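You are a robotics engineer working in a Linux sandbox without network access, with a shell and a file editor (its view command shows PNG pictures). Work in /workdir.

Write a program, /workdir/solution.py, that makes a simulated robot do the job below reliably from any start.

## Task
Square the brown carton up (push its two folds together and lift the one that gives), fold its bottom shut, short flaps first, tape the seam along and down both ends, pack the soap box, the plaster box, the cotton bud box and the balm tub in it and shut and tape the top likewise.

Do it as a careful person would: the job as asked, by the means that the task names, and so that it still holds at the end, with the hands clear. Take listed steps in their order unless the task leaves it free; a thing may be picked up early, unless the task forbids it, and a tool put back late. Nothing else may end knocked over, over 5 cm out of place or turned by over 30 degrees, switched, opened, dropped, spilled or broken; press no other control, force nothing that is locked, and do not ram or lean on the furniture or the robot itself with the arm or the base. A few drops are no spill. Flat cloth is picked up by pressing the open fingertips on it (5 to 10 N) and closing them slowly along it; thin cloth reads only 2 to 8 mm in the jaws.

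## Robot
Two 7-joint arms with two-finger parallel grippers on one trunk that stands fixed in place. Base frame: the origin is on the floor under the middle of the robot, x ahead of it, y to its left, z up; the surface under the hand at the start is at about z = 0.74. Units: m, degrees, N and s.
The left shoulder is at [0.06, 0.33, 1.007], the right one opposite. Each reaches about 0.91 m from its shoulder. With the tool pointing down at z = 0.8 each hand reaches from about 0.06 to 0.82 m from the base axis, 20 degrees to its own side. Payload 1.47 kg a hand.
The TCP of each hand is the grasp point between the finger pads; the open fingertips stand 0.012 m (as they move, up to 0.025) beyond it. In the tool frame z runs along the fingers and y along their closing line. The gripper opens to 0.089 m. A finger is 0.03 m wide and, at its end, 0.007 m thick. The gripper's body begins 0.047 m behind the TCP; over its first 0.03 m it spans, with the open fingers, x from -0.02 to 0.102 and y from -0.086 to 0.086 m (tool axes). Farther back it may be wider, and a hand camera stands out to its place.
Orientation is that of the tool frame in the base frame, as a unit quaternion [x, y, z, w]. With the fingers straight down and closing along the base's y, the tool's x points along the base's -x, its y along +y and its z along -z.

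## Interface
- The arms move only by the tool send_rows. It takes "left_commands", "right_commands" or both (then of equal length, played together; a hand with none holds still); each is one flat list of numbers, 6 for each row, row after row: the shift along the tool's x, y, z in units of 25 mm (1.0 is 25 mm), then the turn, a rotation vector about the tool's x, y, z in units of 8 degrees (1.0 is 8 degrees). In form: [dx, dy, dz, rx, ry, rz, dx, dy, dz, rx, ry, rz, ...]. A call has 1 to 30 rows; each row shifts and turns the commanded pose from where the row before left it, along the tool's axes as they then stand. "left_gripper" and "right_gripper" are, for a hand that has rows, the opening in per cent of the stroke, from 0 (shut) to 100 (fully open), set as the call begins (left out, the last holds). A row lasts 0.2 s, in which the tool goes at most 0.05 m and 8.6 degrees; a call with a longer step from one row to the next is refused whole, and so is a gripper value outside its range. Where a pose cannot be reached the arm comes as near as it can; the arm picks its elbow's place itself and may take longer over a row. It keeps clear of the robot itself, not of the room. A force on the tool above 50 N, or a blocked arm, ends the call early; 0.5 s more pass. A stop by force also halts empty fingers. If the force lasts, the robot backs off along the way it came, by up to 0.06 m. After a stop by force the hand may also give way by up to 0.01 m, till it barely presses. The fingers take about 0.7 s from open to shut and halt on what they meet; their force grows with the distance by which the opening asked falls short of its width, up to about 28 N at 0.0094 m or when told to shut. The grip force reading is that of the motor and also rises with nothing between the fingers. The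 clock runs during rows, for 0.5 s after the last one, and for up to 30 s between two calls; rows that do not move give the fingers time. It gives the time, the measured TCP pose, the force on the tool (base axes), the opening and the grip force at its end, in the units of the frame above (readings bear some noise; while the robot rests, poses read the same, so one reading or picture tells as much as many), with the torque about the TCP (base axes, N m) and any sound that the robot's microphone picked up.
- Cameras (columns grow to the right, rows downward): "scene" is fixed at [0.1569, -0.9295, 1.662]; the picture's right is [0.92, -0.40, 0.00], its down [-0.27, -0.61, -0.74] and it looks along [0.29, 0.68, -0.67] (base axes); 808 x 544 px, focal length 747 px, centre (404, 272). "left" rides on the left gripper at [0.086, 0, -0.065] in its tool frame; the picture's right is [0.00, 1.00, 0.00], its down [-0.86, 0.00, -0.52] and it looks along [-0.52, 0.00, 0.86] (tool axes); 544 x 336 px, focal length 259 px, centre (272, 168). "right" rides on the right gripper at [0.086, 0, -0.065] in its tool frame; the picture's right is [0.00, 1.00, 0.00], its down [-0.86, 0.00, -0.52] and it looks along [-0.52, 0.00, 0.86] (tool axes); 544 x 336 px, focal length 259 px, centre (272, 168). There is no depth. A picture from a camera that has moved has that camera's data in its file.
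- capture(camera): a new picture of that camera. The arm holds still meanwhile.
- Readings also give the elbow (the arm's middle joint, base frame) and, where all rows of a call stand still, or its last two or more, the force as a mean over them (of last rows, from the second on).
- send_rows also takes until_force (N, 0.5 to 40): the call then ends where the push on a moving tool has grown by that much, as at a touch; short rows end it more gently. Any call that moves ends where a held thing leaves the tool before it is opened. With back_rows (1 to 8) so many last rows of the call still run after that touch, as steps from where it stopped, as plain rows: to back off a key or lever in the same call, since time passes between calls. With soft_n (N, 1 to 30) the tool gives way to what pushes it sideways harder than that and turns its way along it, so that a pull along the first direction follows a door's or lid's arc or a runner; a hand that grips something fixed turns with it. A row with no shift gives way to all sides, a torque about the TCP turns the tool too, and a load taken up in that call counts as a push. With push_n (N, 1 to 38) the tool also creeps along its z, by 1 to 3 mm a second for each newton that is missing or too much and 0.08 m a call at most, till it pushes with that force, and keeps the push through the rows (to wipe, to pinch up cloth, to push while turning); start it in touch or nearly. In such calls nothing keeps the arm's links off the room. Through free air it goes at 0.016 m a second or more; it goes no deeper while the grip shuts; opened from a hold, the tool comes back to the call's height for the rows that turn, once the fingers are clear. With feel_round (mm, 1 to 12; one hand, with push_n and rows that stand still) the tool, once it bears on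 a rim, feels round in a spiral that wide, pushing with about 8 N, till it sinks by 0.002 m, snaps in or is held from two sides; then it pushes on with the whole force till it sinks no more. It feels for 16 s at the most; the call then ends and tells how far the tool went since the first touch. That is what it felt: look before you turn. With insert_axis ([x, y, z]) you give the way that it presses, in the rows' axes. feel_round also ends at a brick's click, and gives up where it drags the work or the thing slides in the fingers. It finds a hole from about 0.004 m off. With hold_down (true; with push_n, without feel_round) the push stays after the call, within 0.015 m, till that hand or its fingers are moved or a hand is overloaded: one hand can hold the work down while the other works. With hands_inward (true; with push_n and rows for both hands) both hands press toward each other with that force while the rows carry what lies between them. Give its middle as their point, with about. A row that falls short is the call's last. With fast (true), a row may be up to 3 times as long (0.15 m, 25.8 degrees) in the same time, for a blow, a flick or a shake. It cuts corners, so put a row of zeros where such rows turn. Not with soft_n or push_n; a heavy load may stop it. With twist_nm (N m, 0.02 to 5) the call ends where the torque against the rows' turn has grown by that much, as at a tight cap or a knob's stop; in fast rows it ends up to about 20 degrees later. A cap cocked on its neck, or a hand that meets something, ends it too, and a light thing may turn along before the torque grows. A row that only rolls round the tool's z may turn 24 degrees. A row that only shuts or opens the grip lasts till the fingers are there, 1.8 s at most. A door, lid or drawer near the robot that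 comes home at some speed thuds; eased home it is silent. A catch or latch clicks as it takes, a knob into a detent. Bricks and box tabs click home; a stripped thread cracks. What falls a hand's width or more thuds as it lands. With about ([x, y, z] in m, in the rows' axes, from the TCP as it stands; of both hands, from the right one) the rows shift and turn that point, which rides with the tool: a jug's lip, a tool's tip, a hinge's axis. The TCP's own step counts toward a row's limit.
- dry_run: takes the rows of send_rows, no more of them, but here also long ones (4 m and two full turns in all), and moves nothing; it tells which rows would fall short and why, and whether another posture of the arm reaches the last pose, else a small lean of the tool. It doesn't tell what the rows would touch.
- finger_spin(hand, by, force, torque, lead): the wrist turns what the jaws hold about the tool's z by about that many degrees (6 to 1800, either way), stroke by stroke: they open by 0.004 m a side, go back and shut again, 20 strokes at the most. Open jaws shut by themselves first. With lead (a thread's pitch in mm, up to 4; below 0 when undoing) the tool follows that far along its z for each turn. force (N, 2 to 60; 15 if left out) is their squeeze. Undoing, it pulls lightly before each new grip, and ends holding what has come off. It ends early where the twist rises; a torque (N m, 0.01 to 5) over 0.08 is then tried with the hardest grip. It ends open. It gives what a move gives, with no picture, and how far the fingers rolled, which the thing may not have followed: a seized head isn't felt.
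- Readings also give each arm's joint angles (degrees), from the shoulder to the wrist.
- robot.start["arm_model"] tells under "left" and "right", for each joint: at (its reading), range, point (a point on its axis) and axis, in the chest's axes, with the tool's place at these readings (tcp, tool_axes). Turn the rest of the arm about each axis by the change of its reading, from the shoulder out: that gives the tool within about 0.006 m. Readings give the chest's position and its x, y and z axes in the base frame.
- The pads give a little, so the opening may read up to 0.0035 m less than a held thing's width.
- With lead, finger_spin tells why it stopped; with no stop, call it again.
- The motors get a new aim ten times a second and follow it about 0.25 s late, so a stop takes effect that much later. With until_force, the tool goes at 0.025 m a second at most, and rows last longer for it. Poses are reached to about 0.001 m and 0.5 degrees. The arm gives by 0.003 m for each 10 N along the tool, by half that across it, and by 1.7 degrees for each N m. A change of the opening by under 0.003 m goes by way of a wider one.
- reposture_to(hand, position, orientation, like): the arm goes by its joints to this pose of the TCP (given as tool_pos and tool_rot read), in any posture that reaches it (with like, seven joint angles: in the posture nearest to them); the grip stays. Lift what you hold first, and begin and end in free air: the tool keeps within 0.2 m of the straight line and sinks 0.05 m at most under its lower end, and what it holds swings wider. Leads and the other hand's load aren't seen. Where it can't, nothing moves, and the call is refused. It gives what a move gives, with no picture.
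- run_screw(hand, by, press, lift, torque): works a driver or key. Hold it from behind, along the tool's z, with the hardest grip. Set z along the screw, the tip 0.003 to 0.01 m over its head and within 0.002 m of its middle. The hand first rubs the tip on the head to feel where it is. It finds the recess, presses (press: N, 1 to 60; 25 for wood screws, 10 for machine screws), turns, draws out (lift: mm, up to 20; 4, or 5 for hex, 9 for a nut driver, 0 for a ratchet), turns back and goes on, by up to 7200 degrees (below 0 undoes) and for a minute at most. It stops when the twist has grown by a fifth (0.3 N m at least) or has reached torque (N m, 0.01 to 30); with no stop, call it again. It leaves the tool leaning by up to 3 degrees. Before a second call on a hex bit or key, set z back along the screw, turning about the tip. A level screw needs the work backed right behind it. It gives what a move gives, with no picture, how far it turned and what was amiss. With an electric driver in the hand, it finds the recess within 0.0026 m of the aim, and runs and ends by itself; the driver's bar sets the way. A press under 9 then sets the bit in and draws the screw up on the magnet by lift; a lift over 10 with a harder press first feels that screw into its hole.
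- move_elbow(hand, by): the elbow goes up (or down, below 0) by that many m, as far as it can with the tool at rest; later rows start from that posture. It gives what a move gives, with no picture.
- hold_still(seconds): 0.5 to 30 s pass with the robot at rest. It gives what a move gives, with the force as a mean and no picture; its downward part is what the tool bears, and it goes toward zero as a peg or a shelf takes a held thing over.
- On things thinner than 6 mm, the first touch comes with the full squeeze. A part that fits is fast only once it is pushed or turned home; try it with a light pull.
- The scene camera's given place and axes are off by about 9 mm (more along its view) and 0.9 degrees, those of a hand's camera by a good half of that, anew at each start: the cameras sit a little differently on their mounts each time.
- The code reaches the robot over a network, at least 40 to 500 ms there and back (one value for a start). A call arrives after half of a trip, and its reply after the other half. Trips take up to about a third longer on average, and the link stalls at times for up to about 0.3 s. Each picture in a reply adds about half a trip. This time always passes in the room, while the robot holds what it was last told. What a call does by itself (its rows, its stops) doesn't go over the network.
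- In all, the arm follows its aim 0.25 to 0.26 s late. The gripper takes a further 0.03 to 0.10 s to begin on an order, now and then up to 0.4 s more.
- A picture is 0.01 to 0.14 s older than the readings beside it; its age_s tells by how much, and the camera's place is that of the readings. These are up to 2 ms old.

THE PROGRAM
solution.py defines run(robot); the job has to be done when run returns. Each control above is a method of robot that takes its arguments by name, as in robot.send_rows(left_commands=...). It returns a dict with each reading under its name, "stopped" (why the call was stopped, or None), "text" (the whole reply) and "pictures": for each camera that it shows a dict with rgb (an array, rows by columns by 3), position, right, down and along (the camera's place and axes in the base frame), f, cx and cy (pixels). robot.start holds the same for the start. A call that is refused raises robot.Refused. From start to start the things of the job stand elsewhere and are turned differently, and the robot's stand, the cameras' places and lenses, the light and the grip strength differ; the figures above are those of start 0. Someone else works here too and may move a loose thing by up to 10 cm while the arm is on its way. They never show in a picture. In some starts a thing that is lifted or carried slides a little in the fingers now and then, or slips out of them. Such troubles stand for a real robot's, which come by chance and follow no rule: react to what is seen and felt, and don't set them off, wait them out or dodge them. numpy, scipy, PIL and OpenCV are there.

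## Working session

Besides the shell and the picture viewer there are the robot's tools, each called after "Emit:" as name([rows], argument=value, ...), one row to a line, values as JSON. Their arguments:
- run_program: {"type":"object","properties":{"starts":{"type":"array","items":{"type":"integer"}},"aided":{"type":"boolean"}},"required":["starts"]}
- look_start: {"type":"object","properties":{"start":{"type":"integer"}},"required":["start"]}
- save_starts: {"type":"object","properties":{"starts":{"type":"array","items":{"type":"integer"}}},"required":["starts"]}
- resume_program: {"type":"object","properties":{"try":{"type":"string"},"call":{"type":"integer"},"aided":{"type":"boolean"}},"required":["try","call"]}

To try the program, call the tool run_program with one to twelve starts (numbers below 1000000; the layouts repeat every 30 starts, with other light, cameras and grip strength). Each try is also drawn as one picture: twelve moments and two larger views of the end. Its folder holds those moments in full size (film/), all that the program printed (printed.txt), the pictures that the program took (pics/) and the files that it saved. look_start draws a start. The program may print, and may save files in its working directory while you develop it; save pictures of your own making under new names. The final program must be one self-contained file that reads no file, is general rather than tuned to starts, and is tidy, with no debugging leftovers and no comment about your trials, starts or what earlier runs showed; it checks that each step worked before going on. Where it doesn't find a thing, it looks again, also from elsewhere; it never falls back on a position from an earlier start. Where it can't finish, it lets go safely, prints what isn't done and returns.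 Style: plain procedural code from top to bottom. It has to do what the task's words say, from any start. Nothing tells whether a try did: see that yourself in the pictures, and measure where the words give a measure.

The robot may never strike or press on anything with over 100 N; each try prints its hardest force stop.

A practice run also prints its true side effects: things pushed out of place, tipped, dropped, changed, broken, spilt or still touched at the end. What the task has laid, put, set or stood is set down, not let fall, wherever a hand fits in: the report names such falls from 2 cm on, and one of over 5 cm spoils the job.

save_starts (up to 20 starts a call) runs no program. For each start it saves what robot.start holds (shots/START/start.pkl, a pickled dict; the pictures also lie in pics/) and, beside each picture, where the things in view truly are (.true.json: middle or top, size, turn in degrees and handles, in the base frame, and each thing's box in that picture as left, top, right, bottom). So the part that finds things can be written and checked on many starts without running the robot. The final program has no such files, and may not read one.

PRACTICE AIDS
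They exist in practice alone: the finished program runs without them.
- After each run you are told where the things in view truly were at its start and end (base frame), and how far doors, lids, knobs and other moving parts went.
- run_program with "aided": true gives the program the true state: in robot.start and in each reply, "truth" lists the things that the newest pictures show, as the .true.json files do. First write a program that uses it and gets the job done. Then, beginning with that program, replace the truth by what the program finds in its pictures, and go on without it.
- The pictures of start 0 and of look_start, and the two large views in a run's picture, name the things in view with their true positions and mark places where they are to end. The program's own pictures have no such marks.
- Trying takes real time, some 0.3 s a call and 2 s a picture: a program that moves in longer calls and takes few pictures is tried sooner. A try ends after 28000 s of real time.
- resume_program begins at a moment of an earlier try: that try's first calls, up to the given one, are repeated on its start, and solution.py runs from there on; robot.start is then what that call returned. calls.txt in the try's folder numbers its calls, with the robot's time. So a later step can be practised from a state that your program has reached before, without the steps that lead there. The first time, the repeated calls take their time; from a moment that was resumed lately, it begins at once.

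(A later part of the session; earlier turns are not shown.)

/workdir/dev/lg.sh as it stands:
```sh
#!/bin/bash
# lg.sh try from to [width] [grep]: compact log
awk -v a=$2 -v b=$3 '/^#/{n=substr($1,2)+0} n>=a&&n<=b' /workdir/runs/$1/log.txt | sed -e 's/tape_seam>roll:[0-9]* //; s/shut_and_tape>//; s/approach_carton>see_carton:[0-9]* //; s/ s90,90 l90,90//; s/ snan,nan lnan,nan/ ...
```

Emit:
run_program(starts=[7,8,14,17,20,23,26,1,2,10], aided=true)

```text
start 7: the program ran to its end; ended at 551 s after 209 calls; force stops 0; side effects: none; picture: runs/079_start7/film.png
truly, at the start (base frame, m): brown carton middle [0.521, -0.055, 0.742], turned -90.0 degrees; soap box middle [0.474, 0.255, 0.761], turned -90.0 degrees; brown carton inside top [0.476, -0.055, 0.818], turned -90.0 degrees; plaster box middle [0.474, 0.165, 0.759], turned -90.0 degrees; cotton bud box middle [0.596, 0.255, 0.763], turned -90.0 degrees; balm tub middle [0.596, 0.165, 0.762], turned -90.0 degrees; goods board middle [0.536, 0.21, 0.744], turned -90.0 degrees; brown carton front bottom flap middle [0.432, -0.055, 0.742], turned to 0.0 degrees (shut 90.0, open 0.0); brown carton back bottom flap middle [0.432, -0.205, 0.751], turned to 0.0 degrees (shut 90.0, open 0.0); brown carton left bottom flap middle [0.436, -0.02, 0.748], turned to 0.0 degrees (shut 90.0, open 0.0); brown carton back wall middle [0.521, -0.205, 0.751], turned to 178.0 degrees (shut 90.0, open 0.0); brown carton left wall middle [0.521, -0.02, 0.748], turned to 2.0 degrees (shut 90.0, open 0.0); brown carton right bottom flap middle [0.436, -0.24, 0.744], turned to -0.0 degrees (shut 90.0, open 0.0); brown carton right wall middle [0.521, -0.24, 0.744], turned to 2.0 degrees (shut 90.0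, open 0.0); brown carton left top flap middle [0.606, -0.02, 0.748], turned to 0.0 degrees (shut 90.0, open 0.0); brown carton front top flap middle [0.61, -0.055, 0.742], turned to 0.0 degrees (shut 90.0, open 0.0)
truly, at the end (base frame, m): brown carton middle [0.365, -0.126, 0.866], turned -94.0 degrees; soap box middle [0.474, 0.255, 0.761], turned -90.0 degrees; brown carton inside top [0.442, -0.132, 0.911], turned -94.0 degrees; plaster box middle [0.474, 0.165, 0.759], turned -90.0 degrees; cotton bud box middle [0.596, 0.255, 0.763], turned -90.0 degrees; balm tub middle [0.596, 0.165, 0.762], turned -90.0 degrees; brown carton back bottom flap middle [0.488, -0.142, 0.94], turned to 53.3 degrees (shut 90.0, open 0.0); brown carton back wall middle [0.518, -0.144, 0.866], turned to 92.6 degrees (shut 90.0, open 0.0); brown carton left bottom flap middle [0.445, -0.061, 0.914], turned to 88.9 degrees (shut 90.0, open 0.0); brown carton right bottom flap middle [0.438, -0.209, 0.914], turned to 89.0 degrees (shut 90.0, open 0.0); brown carton front bottom flap middle [0.396, -0.129, 0.94], turned to 53.3 degrees (shut 90.0, open 0.0); brown carton left wall middle [0.45, -0.023, 0.866], turned to 87.4 degrees (shut 90.0, open 0.0); leaflet middle [0.897, -0.131, 0.873], turned -91.0 degrees; brown carton right wall middle [0.434, -0.247, 0.866], turned to 87.4 degrees (shut 90.0, open 0.0); brown carton left top flap middle [0.45, -0.023, 0.782], turned to -0.0 degrees (shut 90.0, open 0.0); brown carton right top flap middle [0.434, -0.247, 0.782], turned to 0.0 degrees (shut 90.0, open 0.0)
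truly, parts that move: brown carton front bottom flap turns from 90 (shut) to 0 (open) degrees: 0 at the start, 0 to 90.3 on the way, 53.3 at the end; brown carton back bottom flap turns from 90 (shut) to 0 (open) degrees: 0 at the start, 0 to 90.3 on the way, 53.3 at the end; brown carton left bottom flap turns from 90 (shut) to 0 (open) degrees: 0 at the start, 0 to 141.6 on the way, 88.9 at the end; brown carton back wall turns from 90 (shut) to 0 (open) degrees: 178 at the start, 45 to 178 on the way, 92.6 at the end; brown carton left wall turns from 90 (shut) to 0 (open) degrees: 2 at the start, 2 to 135 on the way, 87.4 at the end; brown carton right bottom flap turns from 90 (shut) to 0 (open) degrees: -0 at the start, -0 to 142.6 on the way, 89 at the end; brown carton right wall turns from 90 (shut) to 0 (open) degrees: 2 at the start, 2 to 135 on the way, 87.4 at the end; brown carton left top flap turns from 90 (shut) to 0 (open) degrees: 0 at the start, 0 to 0 on the way, -0 at the end
#116 Trouble: a thing slipped out of the right hand
stopped early
calls 209

start 8: the program ran to its end; ended at 676 s after 287 calls; force stops 0; side effects: none; picture: runs/079_start8/film.png
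truly, at the start (base frame, m): brown carton middle [0.421, -0.055, 0.742], turned -90.0 degrees; soap box middle [0.374, 0.255, 0.761], turned -90.0 degrees; brown carton inside top [0.376, -0.055, 0.818], turned -90.0 degrees; plaster box middle [0.374, 0.165, 0.759], turned -90.0 degrees; cotton bud box middle [0.496, 0.255, 0.763], turned -90.0 degrees; balm tub middle [0.496, 0.165, 0.762], turned -90.0 degrees; goods board middle [0.436, 0.21, 0.744], turned -90.0 degrees; brown carton left bottom flap middle [0.336, -0.02, 0.748], turned to 0.0 degrees (shut 90.0, open 0.0); brown carton left wall middle [0.421, -0.02, 0.748], turned to 2.0 degrees (shut 90.0, open 0.0); brown carton front bottom flap middle [0.332, -0.055, 0.742], turned to 0.0 degrees (shut 90.0, open 0.0); brown carton back wall middle [0.421, -0.205, 0.751], turned to 178.0 degrees (shut 90.0, open 0.0); brown carton back bottom flap middle [0.332, -0.205, 0.751], turned to 0.0 degrees (shut 90.0, open 0.0); brown carton left top flap middle [0.506, -0.02, 0.748], turned to 0.0 degrees (shut 90.0, open 0.0); brown carton front top flap middle [0.51, -0.055, 0.742], turned to 0.0 degrees (shut 90.0, open 0.0); brown carton back top flap middle [0.51, -0.205, 0.751], turned to 0.0 degrees (shut 90.0, open 0.0); leaflet middle [0.713, -0.127, 0.873], turned -87.0 degrees
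truly, at the end (base frame, m): brown carton middle [0.284, -0.111, 0.866], turned -102.0 degrees; soap box middle [0.374, 0.255, 0.761], turned -90.0 degrees; plaster box middle [0.374, 0.165, 0.759], turned -90.0 degrees; cotton bud box middle [0.496, 0.255, 0.763], turned -90.0 degrees; balm tub middle [0.496, 0.165, 0.762], turned -90.0 degrees; brown carton right bottom flap middle [0.343, -0.201, 0.915], turned to 88.0 degrees (shut 90.0, open 0.0); brown carton right wall middle [0.334, -0.238, 0.866], turned to 88.8 degrees (shut 90.0, open 0.0); red tape gun middle [0.439, -0.448, 0.769], turned -2.0 degrees; brown carton back bottom flap middle [0.404, -0.141, 0.94], turned to 52.9 degrees (shut 90.0, open 0.0); brown carton front bottom flap middle [0.314, -0.118, 0.94], turned to 52.9 degrees (shut 90.0, open 0.0); brown carton right top flap middle [0.334, -0.238, 0.782], turned to 0.0 degrees (shut 90.0, open 0.0); goods board middle [0.436, 0.21, 0.744], turned -90.0 degrees; brown carton back wall middle [0.433, -0.147, 0.866], turned to 91.2 degrees (shut 90.0, open 0.0); brown carton left bottom flap middle [0.374, -0.057, 0.915], turned to 88.0 degrees (shut 90.0, open 0.0)
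truly, parts that move: brown carton left bottom flap turns from 90 (shut) to 0 (open) degrees: 0 at the start, 0 to 141.5 on the way, 88 at the end; brown carton left wall turns from 90 (shut) to 0 (open) degrees: 2 at the start, 2 to 135 on the way, 88.8 at the end; brown carton front bottom flap turns from 90 (shut) to 0 (open) degrees: 0 at the start, 0 to 90.3 on the way, 52.9 at the end; brown carton back wall turns from 90 (shut) to 0 (open) degrees: 178 at the start, 45 to 178 on the way, 91.2 at the end; brown carton back bottom flap turns from 90 (shut) to 0 (open) degrees: 0 at the start, 0 to 90.3 on the way, 52.9 at the end; brown carton left top flap turns from 90 (shut) to 0 (open) degrees: 0 at the start, 0 to 0 on the way, -0 at the end; brown carton front top flap turns from 90 (shut) to 0 (open) degrees: 0 at the start, -2.8 to 0.9 on the way, 0.6 at the end; brown carton back top flap turns from 90 (shut) to 0 (open) degrees: 0 at the start, 0 to 5.2 on the way, 0.7 at the end
#115 Trouble: a thing slipped out of the right hand
#154 Trouble: a thing slipped out of the right hand
stopped early
calls 287

start 14: the program ran to its end; ended at 471 s after 205 calls; force stops 0; side effects: none; picture: runs/079_start14/film.png
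truly, at the start (base frame, m): brown carton middle [0.471, -0.055, 0.742], turned -90.0 degrees; soap box middle [0.424, 0.255, 0.761], turned -90.0 degrees; brown carton inside top [0.426, -0.055, 0.818], turned -90.0 degrees; plaster box middle [0.424, 0.165, 0.759], turned -90.0 degrees; cotton bud box middle [0.546, 0.255, 0.763], turned -90.0 degrees; balm tub middle [0.546, 0.165, 0.762], turned -90.0 degrees; brown carton left wall middle [0.471, -0.02, 0.748], turned to 2.0 degrees (shut 90.0, open 0.0); brown carton back wall middle [0.471, -0.205, 0.751], turned to 178.0 degrees (shut 90.0, open 0.0); brown carton front bottom flap middle [0.382, -0.055, 0.742], turned to 0.0 degrees (shut 90.0, open 0.0); brown carton left bottom flap middle [0.386, -0.02, 0.748], turned to 0.0 degrees (shut 90.0, open 0.0); brown carton back bottom flap middle [0.382, -0.205, 0.751], turned to 0.0 degrees (shut 90.0, open 0.0); brown carton left top flap middle [0.556, -0.02, 0.748], turned to 0.0 degrees (shut 90.0, open 0.0); brown carton front top flap middle [0.56, -0.055, 0.742], turned to 0.0 degrees (shut 90.0, open 0.0); brown carton back top flap middle [0.56, -0.205, 0.751], turned to 0.0 degrees (shut 90.0, open 0.0); brown carton right wall middle [0.471, -0.24, 0.744], turned to 2.0 degrees (shut 90.0, open 0.0); brown carton right bottom flap middle [0.386, -0.24, 0.744], turned to -0.0 degrees (shut 90.0, open 0.0)
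truly, at the end (base frame, m): brown carton middle [0.333, -0.125, 0.866], turned -91.0 degrees; soap box middle [0.424, 0.255, 0.761], turned -90.0 degrees; brown carton inside top [0.41, -0.127, 0.911], turned -91.0 degrees; plaster box middle [0.424, 0.165, 0.759], turned -90.0 degrees; cotton bud box middle [0.546, 0.255, 0.763], turned -90.0 degrees; balm tub middle [0.546, 0.165, 0.762], turned -90.0 degrees; brown carton right wall middle [0.407, -0.242, 0.866], turned to 87.4 degrees (shut 90.0, open 0.0); brown carton right bottom flap middle [0.41, -0.204, 0.914], turned to 88.9 degrees (shut 90.0, open 0.0); red tape gun middle [0.497, -0.449, 0.769], turned -9.0 degrees; brown carton back bottom flap middle [0.456, -0.135, 0.94], turned to 53.3 degrees (shut 90.0, open 0.0); brown carton front bottom flap middle [0.364, -0.126, 0.94], turned to 53.3 degrees (shut 90.0, open 0.0); brown carton right top flap middle [0.407, -0.242, 0.782], turned to 0.0 degrees (shut 90.0, open 0.0); goods board middle [0.486, 0.21, 0.744], turned -90.0 degrees; brown carton back wall middle [0.487, -0.136, 0.866], turned to 92.6 degrees (shut 90.0, open 0.0)
truly, parts that move: brown carton left wall turns from 90 (shut) to 0 (open) degrees: 2 at the start, 2 to 135 on the way, 87.4 at the end; brown carton back wall turns from 90 (shut) to 0 (open) degrees: 178 at the start, 45 to 178 on the way, 92.6 at the end; brown carton front bottom flap turns from 90 (shut) to 0 (open) degrees: 0 at the start, 0 to 90.3 on the way, 53.3 at the end; brown carton left bottom flap turns from 90 (shut) to 0 (open) degrees: 0 at the start, 0 to 141.7 on the way, 88.9 at the end; brown carton back bottom flap turns from 90 (shut) to 0 (open) degrees: 0 at the start, 0 to 90.3 on the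 way, 53.3 at the end; brown carton left top flap turns from 90 (shut) to 0 (open) degrees: 0 at the start, 0 to 0 on the way, -0 at the end; brown carton front top flap turns from 90 (shut) to 0 (open) degrees: 0 at the start, -2.7 to 0.6 on the way, 0.1 at the end; brown carton back top flap turns from 90 (shut) to 0 (open) degrees: 0 at the start, 0 to 5.5 on the way, 1 at the end
#115 Trouble: a thing slipped out of the right hand
stopped early
calls 205

start 17: the program ran to its end; ended at 580 s after 248 calls; force stops 0; side effects: none; picture: runs/079_start17/film.png
truly, at the start (base frame, m): brown carton middle [0.471, 0.045, 0.742], turned -90.0 degrees; soap box middle [0.424, 0.355, 0.761], turned -90.0 degrees; brown carton inside top [0.426, 0.045, 0.818], turned -90.0 degrees; plaster box middle [0.424, 0.265, 0.759], turned -90.0 degrees; cotton bud box middle [0.546, 0.355, 0.763], turned -90.0 degrees; balm tub middle [0.546, 0.265, 0.762], turned -90.0 degrees; goods board middle [0.486, 0.31, 0.744], turned -90.0 degrees; brown carton back wall middle [0.471, -0.105, 0.751], turned to 178.0 degrees (shut 90.0, open 0.0); brown carton left wall middle [0.471, 0.08, 0.748], turned to 2.0 degrees (shut 90.0, open 0.0); brown carton back bottom flap middle [0.382, -0.105, 0.751], turned to 0.0 degrees (shut 90.0, open 0.0); brown carton back top flap middle [0.56, -0.105, 0.751], turned to 0.0 degrees (shut 90.0, open 0.0); brown carton front bottom flap middle [0.382, 0.045, 0.742], turned to 0.0 degrees (shut 90.0, open 0.0); brown carton left bottom flap middle [0.386, 0.08, 0.748], turned to 0.0 degrees (shut 90.0, open 0.0); brown carton front top flap middle [0.56, 0.045, 0.742], turned to 0.0 degrees (shut 90.0, open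 0.0); brown carton left top flap middle [0.556, 0.08, 0.748], turned to 0.0 degrees (shut 90.0, open 0.0); leaflet middle [0.837, -0.014, 0.873], turned -98.0 degrees
truly, at the end (base frame, m): brown carton middle [0.334, -0.1, 0.866], turned -95.0 degrees; soap box middle [0.424, 0.355, 0.761], turned -90.0 degrees; brown carton inside top [0.41, -0.107, 0.911], turned -95.0 degrees; plaster box middle [0.424, 0.265, 0.759], turned -90.0 degrees; cotton bud box middle [0.546, 0.355, 0.763], turned -90.0 degrees; balm tub middle [0.546, 0.265, 0.762], turned -90.0 degrees; brown carton back bottom flap middle [0.455, -0.118, 0.94], turned to 53.2 degrees (shut 90.0, open 0.0); brown carton left bottom flap middle [0.415, -0.037, 0.914], turned to 88.8 degrees (shut 90.0, open 0.0); brown carton left wall middle [0.42, 0.001, 0.866], turned to 87.5 degrees (shut 90.0, open 0.0); brown carton front bottom flap middle [0.364, -0.103, 0.94], turned to 53.2 degrees (shut 90.0, open 0.0); brown carton right bottom flap middle [0.404, -0.184, 0.914], turned to 88.8 degrees (shut 90.0, open 0.0); leaflet middle [0.837, -0.014, 0.873], turned -98.0 degrees; brown carton back top flap middle [0.485, -0.121, 0.778], turned to 1.2 degrees (shut 90.0, open 0.0); brown carton left top flap middle [0.42, 0.001, 0.782], turned to 0.1 degrees (shut 90.0, open 0.0); goods board middle [0.486, 0.31, 0.744], turned -90.0 degrees; brown carton front top flap middle [0.334, -0.1, 0.778], turned to 0.1 degrees (shut 90.0, open 0.0)
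truly, parts that move: brown carton back wall turns from 90 (shut) to 0 (open) degrees: 178 at the start, 45 to 178 on the way, 92.5 at the end; brown carton left wall turns from 90 (shut) to 0 (open) degrees: 2 at the start, 2 to 135 on the way, 87.5 at the end; brown carton back bottom flap turns from 90 (shut) to 0 (open) degrees: 0 at the start, 0 to 90.3 on the way, 53.2 at the end; brown carton back top flap turns from 90 (shut) to 0 (open) degrees: 0 at the start, 0 to 2.9 on the way, 1.2 at the end; brown carton front bottom flap turns from 90 (shut) to 0 (open) degrees: 0 at the start, 0 to 90.3 on the way, 53.2 at the end; brown carton left bottom flap turns from 90 (shut) to 0 (open) degrees: 0 at the start, 0 to 142.4 on the way, 88.8 at the end; brown carton front top flap turns from 90 (shut) to 0 (open) degrees: 0 at the start, -1.5 to 0.6 on the way, 0.1 at the end; brown carton left top flap turns from 90 (shut) to 0 (open) degrees: 0 at the start, 0 to 0.1 on the way, 0.1 at the end
#115 Trouble: a thing slipped out of the right hand
stopped early
calls 248

start 20: the program ran to its end; ended at 662 s after 284 calls; force stops 0; side effects: none; picture: runs/079_start20/film.png
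truly, at the start (base frame, m): brown carton middle [0.571, -0.055, 0.742], turned -90.0 degrees; soap box middle [0.581, 0.265, 0.761], turned 3.0 degrees; brown carton inside top [0.526, -0.055, 0.818], turned -90.0 degrees; plaster box middle [0.671, 0.271, 0.759], turned 3.0 degrees; cotton bud box middle [0.574, 0.387, 0.763], turned 3.0 degrees; balm tub middle [0.664, 0.392, 0.762], turned 3.0 degrees; brown carton back wall middle [0.571, -0.205, 0.751], turned to 178.0 degrees (shut 90.0, open 0.0); brown carton back bottom flap middle [0.482, -0.205, 0.751], turned to 0.0 degrees (shut 90.0, open 0.0); brown carton front bottom flap middle [0.482, -0.055, 0.742], turned to 0.0 degrees (shut 90.0, open 0.0); brown carton back top flap middle [0.66, -0.205, 0.751], turned to 0.0 degrees (shut 90.0, open 0.0); brown carton left wall middle [0.571, -0.02, 0.748], turned to 2.0 degrees (shut 90.0, open 0.0); brown carton left bottom flap middle [0.486, -0.02, 0.748], turned to 0.0 degrees (shut 90.0, open 0.0); brown carton front top flap middle [0.66, -0.055, 0.742], turned to 0.0 degrees (shut 90.0, open 0.0); brown carton left top flap middle [0.656, -0.02, 0.748], turned to 0.0 degrees (shut 90.0, open 0.0); leaflet middle [0.876, -0.118, 0.873], turned -100.0 degrees; red tape gun middle [0.581, -0.468, 0.769], turned 6.0 degrees
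truly, at the end (base frame, m): brown carton middle [0.345, 0.13, 0.866], turned -38.0 degrees; soap box middle [0.58, 0.303, 0.761], turned 0.0 degrees; plaster box middle [0.669, 0.303, 0.759], turned 0.0 degrees; cotton bud box middle [0.579, 0.425, 0.763], turned 0.0 degrees; balm tub middle [0.67, 0.425, 0.762], turned 0.0 degrees; brown carton front bottom flap middle [0.364, 0.154, 0.94], turned to 52.9 degrees (shut 90.0, open 0.0); brown carton right bottom flap middle [0.453, 0.145, 0.914], turned to 88.7 degrees (shut 90.0, open 0.0); brown carton back bottom flap middle [0.425, 0.224, 0.94], turned to 52.9 degrees (shut 90.0, open 0.0); brown carton left bottom flap middle [0.335, 0.233, 0.914], turned to 88.7 degrees (shut 90.0, open 0.0); brown carton right wall middle [0.483, 0.121, 0.866], turned to 87.7 degrees (shut 90.0, open 0.0); brown carton back wall middle [0.443, 0.248, 0.866], turned to 92.3 degrees (shut 90.0, open 0.0); brown carton left wall middle [0.306, 0.257, 0.866], turned to 87.7 degrees (shut 90.0, open 0.0); brown carton front top flap middle [0.345, 0.13, 0.778], turned to 0.2 degrees (shut 90.0, open 0.0); brown carton right top flap middle [0.483, 0.121, 0.782], turned to 0.2 degrees (shut 90.0, open 0.0); brown carton left top flap middle [0.306, 0.257, 0.782], turned to -0.0 degrees (shut 90.0, open 0.0); brown carton back top flap middle [0.443, 0.248, 0.778], turned to 0.8 degrees (shut 90.0, open 0.0)
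truly, parts that move: brown carton back wall turns from 90 (shut) to 0 (open) degrees: 178 at the start, 45 to 178 on the way, 92.3 at the end; brown carton back bottom flap turns from 90 (shut) to 0 (open) degrees: 0 at the start, 0 to 90.3 on the way, 52.9 at the end; brown carton front bottom flap turns from 90 (shut) to 0 (open) degrees: 0 at the start, 0 to 90.3 on the way, 52.9 at the end; brown carton back top flap turns from 90 (shut) to 0 (open) degrees: 0 at the start, 0 to 4.9 on the way, 0.8 at the end; brown carton left wall turns from 90 (shut) to 0 (open) degrees: 2 at the start, 2 to 135 on the way, 87.7 at the end; brown carton left bottom flap turns from 90 (shut) to 0 (open) degrees: 0 at the start, 0 to 142.1 on the way, 88.7 at the end; brown carton front top flap turns from 90 (shut) to 0 (open) degrees: 0 at the start, -2.1 to 0.7 on the way, 0.2 at the end; brown carton left top flap turns from 90 (shut) to 0 (open) degrees: 0 at the start, 0 to 0 on the way, -0 at the end
#118 Trouble: a thing slipped out of the right hand
#143 Trouble: a hand met something on its way
#177 Trouble: a hand met something on its way
#220 Trouble: a pose is out of reach
#221 Trouble: a pose is out of reach
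#222 Trouble: a pose is out of reach
#223 Trouble: a pose is out of reach
#248 Trouble: the carton is not to be seen
#266 Trouble: the carton is not to be seen
#284 Trouble: the carton is not to be seen
#284 Not done: shut and tape the bottom, lay it on its side, stand it upright, pack the soap box, pack the plaster box, pack the cotton bud box, pack the balm tub, fold the top's short flaps, shut and tape the top
calls 284

start 23: the program ran to its end; ended at 292 s after 131 calls; force stops 0; side effects: none; picture: runs/079_start23/film.png
truly, at the start (base frame, m): brown carton middle [0.568, -0.004, 0.742], turned -89.0 degrees; soap box middle [0.751, 0.345, 0.761], turned 99.0 degrees; brown carton inside top [0.523, -0.005, 0.818], turned -89.0 degrees; plaster box middle [0.737, 0.434, 0.759], turned 99.0 degrees; cotton bud box middle [0.631, 0.325, 0.763], turned 99.0 degrees; balm tub middle [0.616, 0.414, 0.762], turned 99.0 degrees; brown carton back bottom flap middle [0.481, -0.156, 0.751], turned to 0.0 degrees (shut 90.0, open 0.0); brown carton front bottom flap middle [0.479, -0.006, 0.742], turned to 0.0 degrees (shut 90.0, open 0.0); brown carton left bottom flap middle [0.483, 0.03, 0.748], turned to 0.0 degrees (shut 90.0, open 0.0); brown carton right bottom flap middle [0.486, -0.191, 0.744], turned to -0.0 degrees (shut 90.0, open 0.0); brown carton back wall middle [0.57, -0.154, 0.751], turned to 178.0 degrees (shut 90.0, open 0.0); brown carton left wall middle [0.567, 0.031, 0.748], turned to 2.0 degrees (shut 90.0, open 0.0); brown carton right wall middle [0.571, -0.19, 0.744], turned to 2.0 degrees (shut 90.0, open 0.0); brown carton back top flap middle [0.659, -0.153, 0.751], turned to 0.0 degrees (shut 90.0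, open 0.0); goods board middle [0.683, 0.379, 0.744], turned 99.0 degrees; brown carton front top flap middle [0.657, -0.003, 0.742], turned to 0.0 degrees (shut 90.0, open 0.0)
truly, at the end (base frame, m): brown carton middle [0.416, -0.125, 0.866], turned -93.0 degrees; soap box middle [0.751, 0.345, 0.761], turned 99.0 degrees; brown carton inside top [0.493, -0.129, 0.911], turned -93.0 degrees; plaster box middle [0.737, 0.434, 0.759], turned 99.0 degrees; cotton bud box middle [0.631, 0.325, 0.763], turned 99.0 degrees; balm tub middle [0.616, 0.414, 0.762], turned 99.0 degrees; brown carton right bottom flap middle [0.491, -0.206, 0.914], turned to 89.0 degrees (shut 90.0, open 0.0); brown carton right wall middle [0.487, -0.244, 0.866], turned to 87.4 degrees (shut 90.0, open 0.0); red tape gun middle [0.584, -0.436, 0.769], turned 6.0 degrees; brown carton back bottom flap middle [0.538, -0.138, 0.94], turned to 53.3 degrees (shut 90.0, open 0.0); brown carton front bottom flap middle [0.447, -0.127, 0.94], turned to 53.3 degrees (shut 90.0, open 0.0); brown carton right top flap middle [0.487, -0.244, 0.782], turned to 0.0 degrees (shut 90.0, open 0.0); brown carton back wall middle [0.569, -0.139, 0.866], turned to 92.6 degrees (shut 90.0, open 0.0); brown carton left bottom flap middle [0.494, -0.058, 0.914], turned to 88.9 degrees (shut 90.0, open 0.0)
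truly, parts that move: brown carton back bottom flap turns from 90 (shut) to 0 (open) degrees: 0 at the start, 0 to 90.3 on the way, 53.3 at the end; brown carton front bottom flap turns from 90 (shut) to 0 (open) degrees: 0 at the start, 0 to 90.3 on the way, 53.3 at the end; brown carton left bottom flap turns from 90 (shut) to 0 (open) degrees: 0 at the start, 0 to 142.1 on the way, 88.9 at the end; brown carton right bottom flap turns from 90 (shut) to 0 (open) degrees: -0 at the start, -0 to 142.1 on the way, 89 at the end; brown carton back wall turns from 90 (shut) to 0 (open) degrees: 178 at the start, 45 to 178 on the way, 92.6 at the end; brown carton left wall turns from 90 (shut) to 0 (open) degrees: 2 at the start, 2 to 135 on the way, 87.4 at the end; brown carton right wall turns from 90 (shut) to 0 (open) degrees: 2 at the start, 2 to 135 on the way, 87.4 at the end; brown carton back top flap turns from 90 (shut) to 0 (open) degrees: 0 at the start, 0 to 4.6 on the way, 1.6 at the end
#110 Trouble: a thing slipped out of the right hand
stopped early
calls 131

start 26: the program ran to its end; ended at 903 s after 381 calls; force stops 0; side effects: tape gun is still touched; picture: runs/079_start26/film.png
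truly, at the start (base frame, m): brown carton middle [0.371, -0.055, 0.742], turned -90.0 degrees; soap box middle [0.322, 0.386, 0.761], turned -98.0 degrees; brown carton inside top [0.326, -0.055, 0.818], turned -90.0 degrees; plaster box middle [0.309, 0.297, 0.759], turned -98.0 degrees; cotton bud box middle [0.442, 0.369, 0.763], turned -98.0 degrees; balm tub middle [0.429, 0.28, 0.762], turned -98.0 degrees; brown carton left top flap middle [0.456, -0.02, 0.748], turned to 0.0 degrees (shut 90.0, open 0.0); brown carton front top flap middle [0.46, -0.055, 0.742], turned to 0.0 degrees (shut 90.0, open 0.0); brown carton left wall middle [0.371, -0.02, 0.748], turned to 2.0 degrees (shut 90.0, open 0.0); brown carton back top flap middle [0.46, -0.205, 0.751], turned to 0.0 degrees (shut 90.0, open 0.0); goods board middle [0.376, 0.333, 0.744], turned -98.0 degrees; brown carton back wall middle [0.371, -0.205, 0.751], turned to 178.0 degrees (shut 90.0, open 0.0); leaflet middle [0.72, -0.122, 0.873], turned -89.0 degrees; brown carton right top flap middle [0.456, -0.24, 0.744], turned to -0.0 degrees (shut 90.0, open 0.0); brown carton left bottom flap middle [0.286, -0.02, 0.748], turned to 0.0 degrees (shut 90.0, open 0.0); brown carton front bottom flap middle [0.282, -0.055, 0.742], turned to 0.0 degrees (shut 90.0, open 0.0)
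truly, at the end (base frame, m): brown carton middle [0.338, -0.129, 0.866], turned -92.0 degrees; soap box middle [0.322, 0.386, 0.761], turned -98.0 degrees; brown carton inside top [0.415, -0.132, 0.911], turned -92.0 degrees; plaster box middle [0.309, 0.297, 0.759], turned -98.0 degrees; cotton bud box middle [0.442, 0.369, 0.763], turned -98.0 degrees; balm tub middle [0.429, 0.286, 0.762], turned -102.0 degrees; red tape gun middle [0.526, -0.465, 0.912], turned 1.0 degrees; brown carton right wall middle [0.411, -0.246, 0.866], turned to 88.1 degrees (shut 90.0, open 0.0); brown carton right bottom flap middle [0.414, -0.208, 0.914], turned to 88.5 degrees (shut 90.0, open 0.0); goods board middle [0.376, 0.333, 0.744], turned -98.0 degrees; brown carton right top flap middle [0.411, -0.246, 0.782], turned to 0.0 degrees (shut 90.0, open 0.0); brown carton back bottom flap middle [0.461, -0.138, 0.94], turned to 53.1 degrees (shut 90.0, open 0.0); brown carton front bottom flap middle [0.369, -0.13, 0.94], turned to 53.2 degrees (shut 90.0, open 0.0); brown carton back wall middle [0.492, -0.139, 0.866], turned to 91.9 degrees (shut 90.0, open 0.0); brown carton back top flap middle [0.49, -0.139, 0.778], turned to 1.9 degrees (shut 90.0, open 0.0); brown carton left bottom flap middle [0.416, -0.061, 0.914], turned to 88.5 degrees (shut 90.0, open 0.0)
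truly, parts that move: brown carton left top flap turns from 90 (shut) to 0 (open) degrees: 0 at the start, 0 to 0 on the way, -0 at the end; brown carton front top flap turns from 90 (shut) to 0 (open) degrees: 0 at the start, -2.8 to 0.7 on the way, 0.4 at the end; brown carton left wall turns from 90 (shut) to 0 (open) degrees: 2 at the start, 2 to 135 on the way, 88.1 at the end; brown carton back top flap turns from 90 (shut) to 0 (open) degrees: 0 at the start, 0 to 4.8 on the way, 1.9 at the end; brown carton back wall turns from 90 (shut) to 0 (open) degrees: 178 at the start, 45 to 178 on the way, 91.9 at the end; brown carton right top flap turns from 90 (shut) to 0 (open) degrees: -0 at the start, -0 to -0 on the way, 0 at the end; brown carton left bottom flap turns from 90 (shut) to 0 (open) degrees: 0 at the start, 0 to 142.6 on the way, 88.5 at the end; brown carton front bottom flap turns from 90 (shut) to 0 (open) degrees: 0 at the start, 0 to 90.3 on the way, 53.2 at the end
#114 Trouble: a thing slipped out of the right hand
#207 Trouble: a thing slipped out of the right hand
#266 Trouble: a thing slipped out of the right hand
#277 Trouble: a pose is out of the right arm's reach
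#320 Trouble: a thing slipped out of the right hand
stopped early
calls 381

start 1: the program ran to its end; ended at 583 s after 252 calls; force stops 0; side effects: none; picture: runs/079_start1/film.png
truly, at the start (base frame, m): brown carton middle [0.371, -0.055, 0.742], turned -90.0 degrees; soap box middle [0.554, 0.271, 0.761], turned 85.0 degrees; brown carton inside top [0.326, -0.055, 0.818], turned -90.0 degrees; plaster box middle [0.563, 0.361, 0.759], turned 85.0 degrees; cotton bud box middle [0.433, 0.283, 0.763], turned 85.0 degrees; balm tub middle [0.442, 0.373, 0.762], turned 85.0 degrees; brown carton front top flap middle [0.46, -0.055, 0.742], turned to 0.0 degrees (shut 90.0, open 0.0); brown carton left top flap middle [0.456, -0.02, 0.748], turned to 0.0 degrees (shut 90.0, open 0.0); brown carton back top flap middle [0.46, -0.205, 0.751], turned to 0.0 degrees (shut 90.0, open 0.0); goods board middle [0.497, 0.322, 0.744], turned 85.0 degrees; brown carton left wall middle [0.371, -0.02, 0.748], turned to 2.0 degrees (shut 90.0, open 0.0); brown carton back wall middle [0.371, -0.205, 0.751], turned to 178.0 degrees (shut 90.0, open 0.0); brown carton right top flap middle [0.456, -0.24, 0.744], turned to -0.0 degrees (shut 90.0, open 0.0); leaflet middle [0.705, -0.127, 0.873], turned -95.0 degrees; brown carton right wall middle [0.371, -0.24, 0.744], turned to 2.0 degrees (shut 90.0, open 0.0); brown carton left bottom flap middle [0.286, -0.02, 0.748], turned to 0.0 degrees (shut 90.0, open 0.0)
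truly, at the end (base frame, m): brown carton middle [0.335, -0.125, 0.866], turned -94.0 degrees; soap box middle [0.555, 0.271, 0.761], turned 85.0 degrees; plaster box middle [0.563, 0.361, 0.759], turned 85.0 degrees; cotton bud box middle [0.429, 0.287, 0.763], turned 76.0 degrees; balm tub middle [0.442, 0.373, 0.762], turned 85.0 degrees; brown carton back bottom flap middle [0.457, -0.139, 0.94], turned to 53.3 degrees (shut 90.0, open 0.0); brown carton left bottom flap middle [0.415, -0.059, 0.914], turned to 89.2 degrees (shut 90.0, open 0.0); brown carton front bottom flap middle [0.366, -0.126, 0.94], turned to 53.3 degrees (shut 90.0, open 0.0); brown carton back wall middle [0.488, -0.141, 0.866], turned to 92.6 degrees (shut 90.0, open 0.0); brown carton right bottom flap middle [0.409, -0.206, 0.914], turned to 89.2 degrees (shut 90.0, open 0.0); brown carton left wall middle [0.419, -0.021, 0.866], turned to 87.4 degrees (shut 90.0, open 0.0); brown carton right wall middle [0.405, -0.244, 0.866], turned to 87.4 degrees (shut 90.0, open 0.0); brown carton back top flap middle [0.487, -0.141, 0.778], turned to 1.4 degrees (shut 90.0, open 0.0); leaflet middle [0.705, -0.127, 0.873], turned -95.0 degrees; brown carton left top flap middle [0.419, -0.021, 0.782], turned to -0.0 degrees (shut 90.0, open 0.0); brown carton right top flap middle [0.404, -0.244, 0.782], turned to 0.0 degrees (shut 90.0, open 0.0)
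truly, parts that move: brown carton front top flap turns from 90 (shut) to 0 (open) degrees: 0 at the start, -2.3 to 0.3 on the way, 0.1 at the end; brown carton left top flap turns from 90 (shut) to 0 (open) degrees: 0 at the start, 0 to 0 on the way, -0 at the end; brown carton back top flap turns from 90 (shut) to 0 (open) degrees: 0 at the start, 0 to 4.6 on the way, 1.4 at the end; brown carton left wall turns from 90 (shut) to 0 (open) degrees: 2 at the start, 2 to 135 on the way, 87.4 at the end; brown carton back wall turns from 90 (shut) to 0 (open) degrees: 178 at the start, 45 to 178 on the way, 92.6 at the end; brown carton right top flap turns from 90 (shut) to 0 (open) degrees: -0 at the start, -0 to -0 on the way, 0 at the end; brown carton right wall turns from 90 (shut) to 0 (open) degrees: 2 at the start, 2 to 135 on the way, 87.4 at the end; brown carton left bottom flap turns from 90 (shut) to 0 (open) degrees: 0 at the start, 0 to 141.7 on the way, 89.2 at the end
#114 Trouble: a thing slipped out of the right hand
stopped early
calls 252

start 2: the program ran to its end; ended at 383 s after 164 calls; force stops 0; side effects: none; picture: runs/079_start2/film.png
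truly, at the start (base frame, m): brown carton middle [0.421, -0.055, 0.742], turned -90.0 degrees; soap box middle [0.441, 0.28, 0.761], turned 59.0 degrees; brown carton inside top [0.376, -0.055, 0.818], turned -90.0 degrees; plaster box middle [0.488, 0.357, 0.759], turned 59.0 degrees; cotton bud box middle [0.337, 0.344, 0.763], turned 59.0 degrees; balm tub middle [0.383, 0.421, 0.762], turned 59.0 degrees; brown carton left wall middle [0.421, -0.02, 0.748], turned to 2.0 degrees (shut 90.0, open 0.0); brown carton left bottom flap middle [0.336, -0.02, 0.748], turned to 0.0 degrees (shut 90.0, open 0.0); brown carton front bottom flap middle [0.332, -0.055, 0.742], turned to 0.0 degrees (shut 90.0, open 0.0); goods board middle [0.411, 0.351, 0.744], turned 59.0 degrees; brown carton back wall middle [0.421, -0.205, 0.751], turned to 178.0 degrees (shut 90.0, open 0.0); brown carton back bottom flap middle [0.332, -0.205, 0.751], turned to 0.0 degrees (shut 90.0, open 0.0); brown carton left top flap middle [0.506, -0.02, 0.748], turned to 0.0 degrees (shut 90.0, open 0.0); brown carton front top flap middle [0.51, -0.055, 0.742], turned to 0.0 degrees (shut 90.0, open 0.0); brown carton right wall middle [0.421, -0.24, 0.744], turned to 2.0 degrees (shut 90.0, open 0.0); brown carton right bottom flap middle [0.336, -0.24, 0.744], turned to -0.0 degrees (shut 90.0, open 0.0)
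truly, at the end (base frame, m): brown carton middle [0.335, -0.128, 0.866], turned -90.0 degrees; soap box middle [0.441, 0.28, 0.761], turned 59.0 degrees; brown carton inside top [0.411, -0.128, 0.911], turned -90.0 degrees; plaster box middle [0.488, 0.357, 0.759], turned 59.0 degrees; cotton bud box middle [0.337, 0.344, 0.763], turned 59.0 degrees; balm tub middle [0.383, 0.421, 0.762], turned 59.0 degrees; brown carton back bottom flap middle [0.458, -0.132, 0.94], turned to 53.2 degrees (shut 90.0, open 0.0); brown carton back wall middle [0.488, -0.132, 0.866], turned to 91.8 degrees (shut 90.0, open 0.0); brown carton left bottom flap middle [0.411, -0.056, 0.914], turned to 88.4 degrees (shut 90.0, open 0.0); brown carton right bottom flap middle [0.413, -0.204, 0.914], turned to 88.4 degrees (shut 90.0, open 0.0); brown carton front bottom flap middle [0.365, -0.128, 0.94], turned to 53.2 degrees (shut 90.0, open 0.0); brown carton left wall middle [0.412, -0.018, 0.866], turned to 88.2 degrees (shut 90.0, open 0.0); brown carton right wall middle [0.412, -0.242, 0.866], turned to 88.2 degrees (shut 90.0, open 0.0); brown carton back top flap middle [0.487, -0.132, 0.778], turned to 1.4 degrees (shut 90.0, open 0.0); goods board middle [0.411, 0.351, 0.744], turned 59.0 degrees; brown carton left top flap middle [0.412, -0.018, 0.782], turned to -0.0 degrees (shut 90.0, open 0.0)
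truly, parts that move: brown carton left wall turns from 90 (shut) to 0 (open) degrees: 2 at the start, 2 to 135 on the way, 88.2 at the end; brown carton left bottom flap turns from 90 (shut) to 0 (open) degrees: 0 at the start, 0 to 142.3 on the way, 88.4 at the end; brown carton front bottom flap turns from 90 (shut) to 0 (open) degrees: 0 at the start, 0 to 90.3 on the way, 53.2 at the end; brown carton back wall turns from 90 (shut) to 0 (open) degrees: 178 at the start, 45 to 178 on the way, 91.8 at the end; brown carton back bottom flap turns from 90 (shut) to 0 (open) degrees: 0 at the start, 0 to 90.3 on the way, 53.2 at the end; brown carton left top flap turns from 90 (shut) to 0 (open) degrees: 0 at the start, 0 to 0 on the way, -0 at the end; brown carton front top flap turns from 90 (shut) to 0 (open) degrees: 0 at the start, -1.7 to 0.7 on the way, -0.1 at the end; brown carton right wall turns from 90 (shut) to 0 (open) degrees: 2 at the start, 2 to 135 on the way, 88.2 at the end
#117 Trouble: a thing slipped out of the right hand
stopped early
calls 164

start 10: the program ran to its end; ended at 483 s after 205 calls; force stops 1, the hardest at 50 N; side effects: none; picture: runs/079_start10/film.png
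truly, at the start (base frame, m): brown carton middle [0.371, -0.005, 0.742], turned -90.0 degrees; soap box middle [0.304, 0.429, 0.761], turned -89.0 degrees; brown carton inside top [0.326, -0.005, 0.818], turned -90.0 degrees; plaster box middle [0.306, 0.339, 0.759], turned -89.0 degrees; cotton bud box middle [0.426, 0.431, 0.763], turned -89.0 degrees; balm tub middle [0.428, 0.341, 0.762], turned -89.0 degrees; brown carton left top flap middle [0.456, 0.03, 0.748], turned to 0.0 degrees (shut 90.0, open 0.0); brown carton front top flap middle [0.46, -0.005, 0.742], turned to 0.0 degrees (shut 90.0, open 0.0); leaflet middle [0.718, -0.075, 0.873], turned -81.0 degrees; brown carton left wall middle [0.371, 0.03, 0.748], turned to 2.0 degrees (shut 90.0, open 0.0); brown carton back top flap middle [0.46, -0.155, 0.751], turned to 0.0 degrees (shut 90.0, open 0.0); brown carton right top flap middle [0.456, -0.19, 0.744], turned to -0.0 degrees (shut 90.0, open 0.0); brown carton back wall middle [0.371, -0.155, 0.751], turned to 178.0 degrees (shut 90.0, open 0.0); brown carton left bottom flap middle [0.286, 0.03, 0.748], turned to 0.0 degrees (shut 90.0, open 0.0); brown carton front bottom flap middle [0.282, -0.005, 0.742], turned to 0.0 degrees (shut 90.0, open 0.0); brown carton right wall middle [0.371, -0.19, 0.744], turned to 2.0 degrees (shut 90.0, open 0.0)
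truly, at the end (base frame, m): brown carton middle [0.337, -0.123, 0.866], turned -92.0 degrees; soap box middle [0.304, 0.429, 0.761], turned -89.0 degrees; brown carton inside top [0.414, -0.125, 0.911], turned -92.0 degrees; plaster box middle [0.306, 0.339, 0.759], turned -89.0 degrees; cotton bud box middle [0.426, 0.431, 0.763], turned -89.0 degrees; balm tub middle [0.428, 0.341, 0.762], turned -89.0 degrees; brown carton back bottom flap middle [0.46, -0.133, 0.94], turned to 53.3 degrees (shut 90.0, open 0.0); brown carton left bottom flap middle [0.414, -0.055, 0.914], turned to 89.0 degrees (shut 90.0, open 0.0); brown carton front bottom flap middle [0.368, -0.124, 0.94], turned to 53.2 degrees (shut 90.0, open 0.0); brown carton back wall middle [0.491, -0.134, 0.866], turned to 92.6 degrees (shut 90.0, open 0.0); brown carton left wall middle [0.417, -0.017, 0.866], turned to 87.4 degrees (shut 90.0, open 0.0); brown carton right bottom flap middle [0.413, -0.202, 0.914], turned to 89.1 degrees (shut 90.0, open 0.0); brown carton right wall middle [0.411, -0.24, 0.866], turned to 87.4 degrees (shut 90.0, open 0.0); brown carton back top flap middle [0.49, -0.134, 0.778], turned to 1.3 degrees (shut 90.0, open 0.0); brown carton left top flap middle [0.417, -0.017, 0.782], turned to -0.0 degrees (shut 90.0, open 0.0); leaflet middle [0.718, -0.075, 0.873], turned -81.0 degrees
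truly, parts that move: brown carton left top flap turns from 90 (shut) to 0 (open) degrees: 0 at the start, 0 to 0 on the way, -0 at the end; brown carton front top flap turns from 90 (shut) to 0 (open) degrees: 0 at the start, -2.9 to 0.9 on the way, 0.1 at the end; brown carton left wall turns from 90 (shut) to 0 (open) degrees: 2 at the start, 2 to 135 on the way, 87.4 at the end; brown carton back top flap turns from 90 (shut) to 0 (open) degrees: 0 at the start, 0 to 5 on the way, 1.3 at the end; brown carton right top flap turns from 90 (shut) to 0 (open) degrees: -0 at the start, -0 to -0 on the way, -0 at the end; brown carton back wall turns from 90 (shut) to 0 (open) degrees: 178 at the start, 45 to 178 on the way, 92.6 at the end; brown carton left bottom flap turns from 90 (shut) to 0 (open) degrees: 0 at the start, 0 to 141.3 on the way, 89 at the end; brown carton front bottom flap turns from 90 (shut) to 0 (open) degrees: 0 at the start, 0 to 90.3 on the way, 53.2 at the end
#118 Trouble: a thing slipped out of the right hand
stopped early
calls 205
```

```bash
cd /workdir && bash dev/lg.sh 079_start20 116 228 210 'RDROP|=gun_in|reach_in:|!!|STOP|seize|shove|set_down|=carton|touch|SHORT|let_go:' | sed 's/ W8. bo s[0-9na,]* l[0-9na,]*//' | head -70
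```

```text
#118 bring_gun>advance:315 t291 L[479,-162,942] F[-1,0,12] w61 R[633,-63,1094] F[0,0,0] w0 !! Trouble: a thing slipped out of the right hand
#119 let_go:1343 t295 L[479,-162,942] F[-2,0,11] w61 R[638,-206,995] F[0,-1,1] w0
#120 let_go:1343 t300 L[478,-162,942] F[-2,1,11] w61 R[614,-459,1010] F[0,0,-1] w0
#121 let_go:1343 t304 L[479,-162,942] F[-1,0,11] w61 R[640,-480,1033] F[0,0,0] w0
#122 let_go:1343 t305 L[476,-162,994] F[0,0,-1] w60 B[487,-131,866] y-3
#129 find_carton>look_down:710 PIC right =carton B[488,-131,866] y-3 W88 bo f84,85,50,50 q182
#136 find_stray>look_twice:1399 PIC right =gun_in [617,-29,790] y-73 up3,-9,1 q175
#139 advance>touch:320 t341 R[631,-128,1020] F[0,-1,-1] w78
#140 advance>touch:320 t346 R[634,-127,916] F[1,0,0] w78
#141 advance>touch:320 t348 R[658,-128,916] F[0,0,0] w78
#142 advance>touch:320 t349 R[658,-128,916] F[0,0,0] w78
#143 seize>reach_in:1503 t351 R[656,-125,910] F[0,1,1] w78 tap[611,-27,789] y-72 t90 STOP row 1 (right hand): the force on the tool changed by as muc !! Trouble: a hand met something on its way
#144 let_go:1343 t352 R[656,-131,916] F[1,0,0] w78
#145 let_go:1343 t352 R[656,-130,917] F[-1,0,0] w78
#146 let_go:1343 t354 R[631,-130,916] F[0,0,0] w78
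#147 let_go:1343 t356 R[631,-131,1021] F[1,0,0] w78
#148 let_go:1343 t357 R[631,-131,1021] F[0,0,0] w78
#158 find_carton>look_down:710 PIC left =carton B[488,-131,866] y-3 W88 bo f84,85,49,49 q191
#164 find_stray>look_twice:1399 PIC right =gun_in [612,-26,789] y-72 up4,-9,-0 q154
#170 find_stray>look_twice:1399 PIC right =gun_in [611,-27,790] y-72 up3,-9,-0 q192
#173 advance>touch:320 t412 R[629,-157,1020] F[0,0,0] w78
#174 advance>touch:320 t419 R[627,-158,892] F[1,1,0] w78 tap[606,-22,789] y-77 t90
#175 advance>touch:320 t420 R[653,-157,892] F[0,-1,-1] w78
#176 advance>touch:320 t421 R[653,-157,892] F[0,1,-1] w78
#177 seize>reach_in:1503 t423 R[651,-150,886] F[0,0,-1] w78 tap[608,-10,789] y-79 t90 STOP row 1 (right hand): the force on the tool changed by as muc !! Trouble: a hand met something on its way
#178 let_go:1343 t424 R[654,-160,894] F[0,0,-1] w78
#179 let_go:1343 t425 R[654,-160,894] F[0,1,0] w78
#180 let_go:1343 t426 R[630,-158,896] F[0,0,0] w78
#181 let_go:1343 t429 R[631,-160,1022] F[0,0,-1] w78
#182 let_go:1343 t430 R[631,-160,1022] F[0,1,0] w78
#192 find_carton>look_down:710 PIC left =carton B[488,-131,866] y-3 W88 bo f84,85,49,49 q173
#198 find_stray>look_twice:1399 PIC right =gun_in [610,-8,788] y-79 up3,-9,0 q164
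#204 find_stray>look_twice:1399 PIC right =gun_in [609,-10,790] y-79 up3,-9,0 q202
#207 advance>touch:320 t481 R[652,20,1022] F[1,0,0] w78
#208 advance>touch:320 t487 R[653,20,894] F[0,0,0] w78
#209 advance>touch:320 t488 R[654,20,894] F[0,0,-1] w78
#210 advance>touch:320 t495 R[651,-140,893] F[0,0,0] w78 tap[605,-3,790] y-78 t90
#211 seize>reach_in:1503 t500 R[622,-74,821] F[0,-1,0] w78 B[482,-130,866] y-3 tap[603,21,789] y-78 t90
#212 seize>grip:263 t502 R[622,-74,822] F[1,-1,0] w58
#216 set_down>carry_high:1574 t518 R[654,20,1138] F[0,0,-4] w54 tap[696,51,1025] y-125 t71
#217 set_down>carry_high:1574 t519 R[654,21,1139] F[0,0,-5] w54
#218 set_down>carry_high:1574 t523 R[661,-256,1136] F[0,0,-4] w54 tap[706,-242,1021] y-132 t69
#219 set_down>carry_high:1574 t527 R[657,-526,1138] F[0,0,-4] w54 B[482,-130,866] y-3 tap[693,-539,1020] y123 t101
#220 set_down>carry_high:1575 t529 R[661,-528,1074] F[0,0,-4] w54 B[482,-130,866] y-3 tap[652,-514,950] y-10 t83 SHORT right hand out of reach, approached as far as the arm can: row 6 (ro
#221 let_go:1347 t531 R[650,-432,1068] F[0,0,-4] w54 B[482,-130,866] y-3 tap[625,-407,949] y-25 t80 SHORT right hand out of reach, approached as far as the arm can: row 4 (row 4: the arm is
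#222 let_go:1347 t532 R[646,-386,1063] F[0,0,-4] w54 tap[615,-354,947] y-32 t79 SHORT right hand out of reach, approached as far as the arm can: row 2 (row 2: the arm is stretched; short by 0.009 m and 2.0 degr
#223 let_go:1347 t533 R[643,-350,1060] F[1,1,-5] w54 B[483,-124,866] y-2 tap[607,-312,947] y-36 t79 SHORT right hand out of reach, approached as far as the arm can: row 2 (row 2: the arm is
#224 let_go:1347 t537 R[623,-78,1042] F[0,0,-4] w54 B[396,178,867] y45 tap[588,9,961] y-68 t95
#225 let_go:1348 t539 R[623,-75,902] F[0,0,-4] w54 B[401,183,866] y49 tap[588,11,820] y-69 t95
#226 let_go:1349 t542 R[624,-78,858] F[0,1,-1] w54 B[395,189,866] y52 tap[586,21,791] y-70 t95 STOP row 2 (right hand): the force on the tool changed by as muc
```

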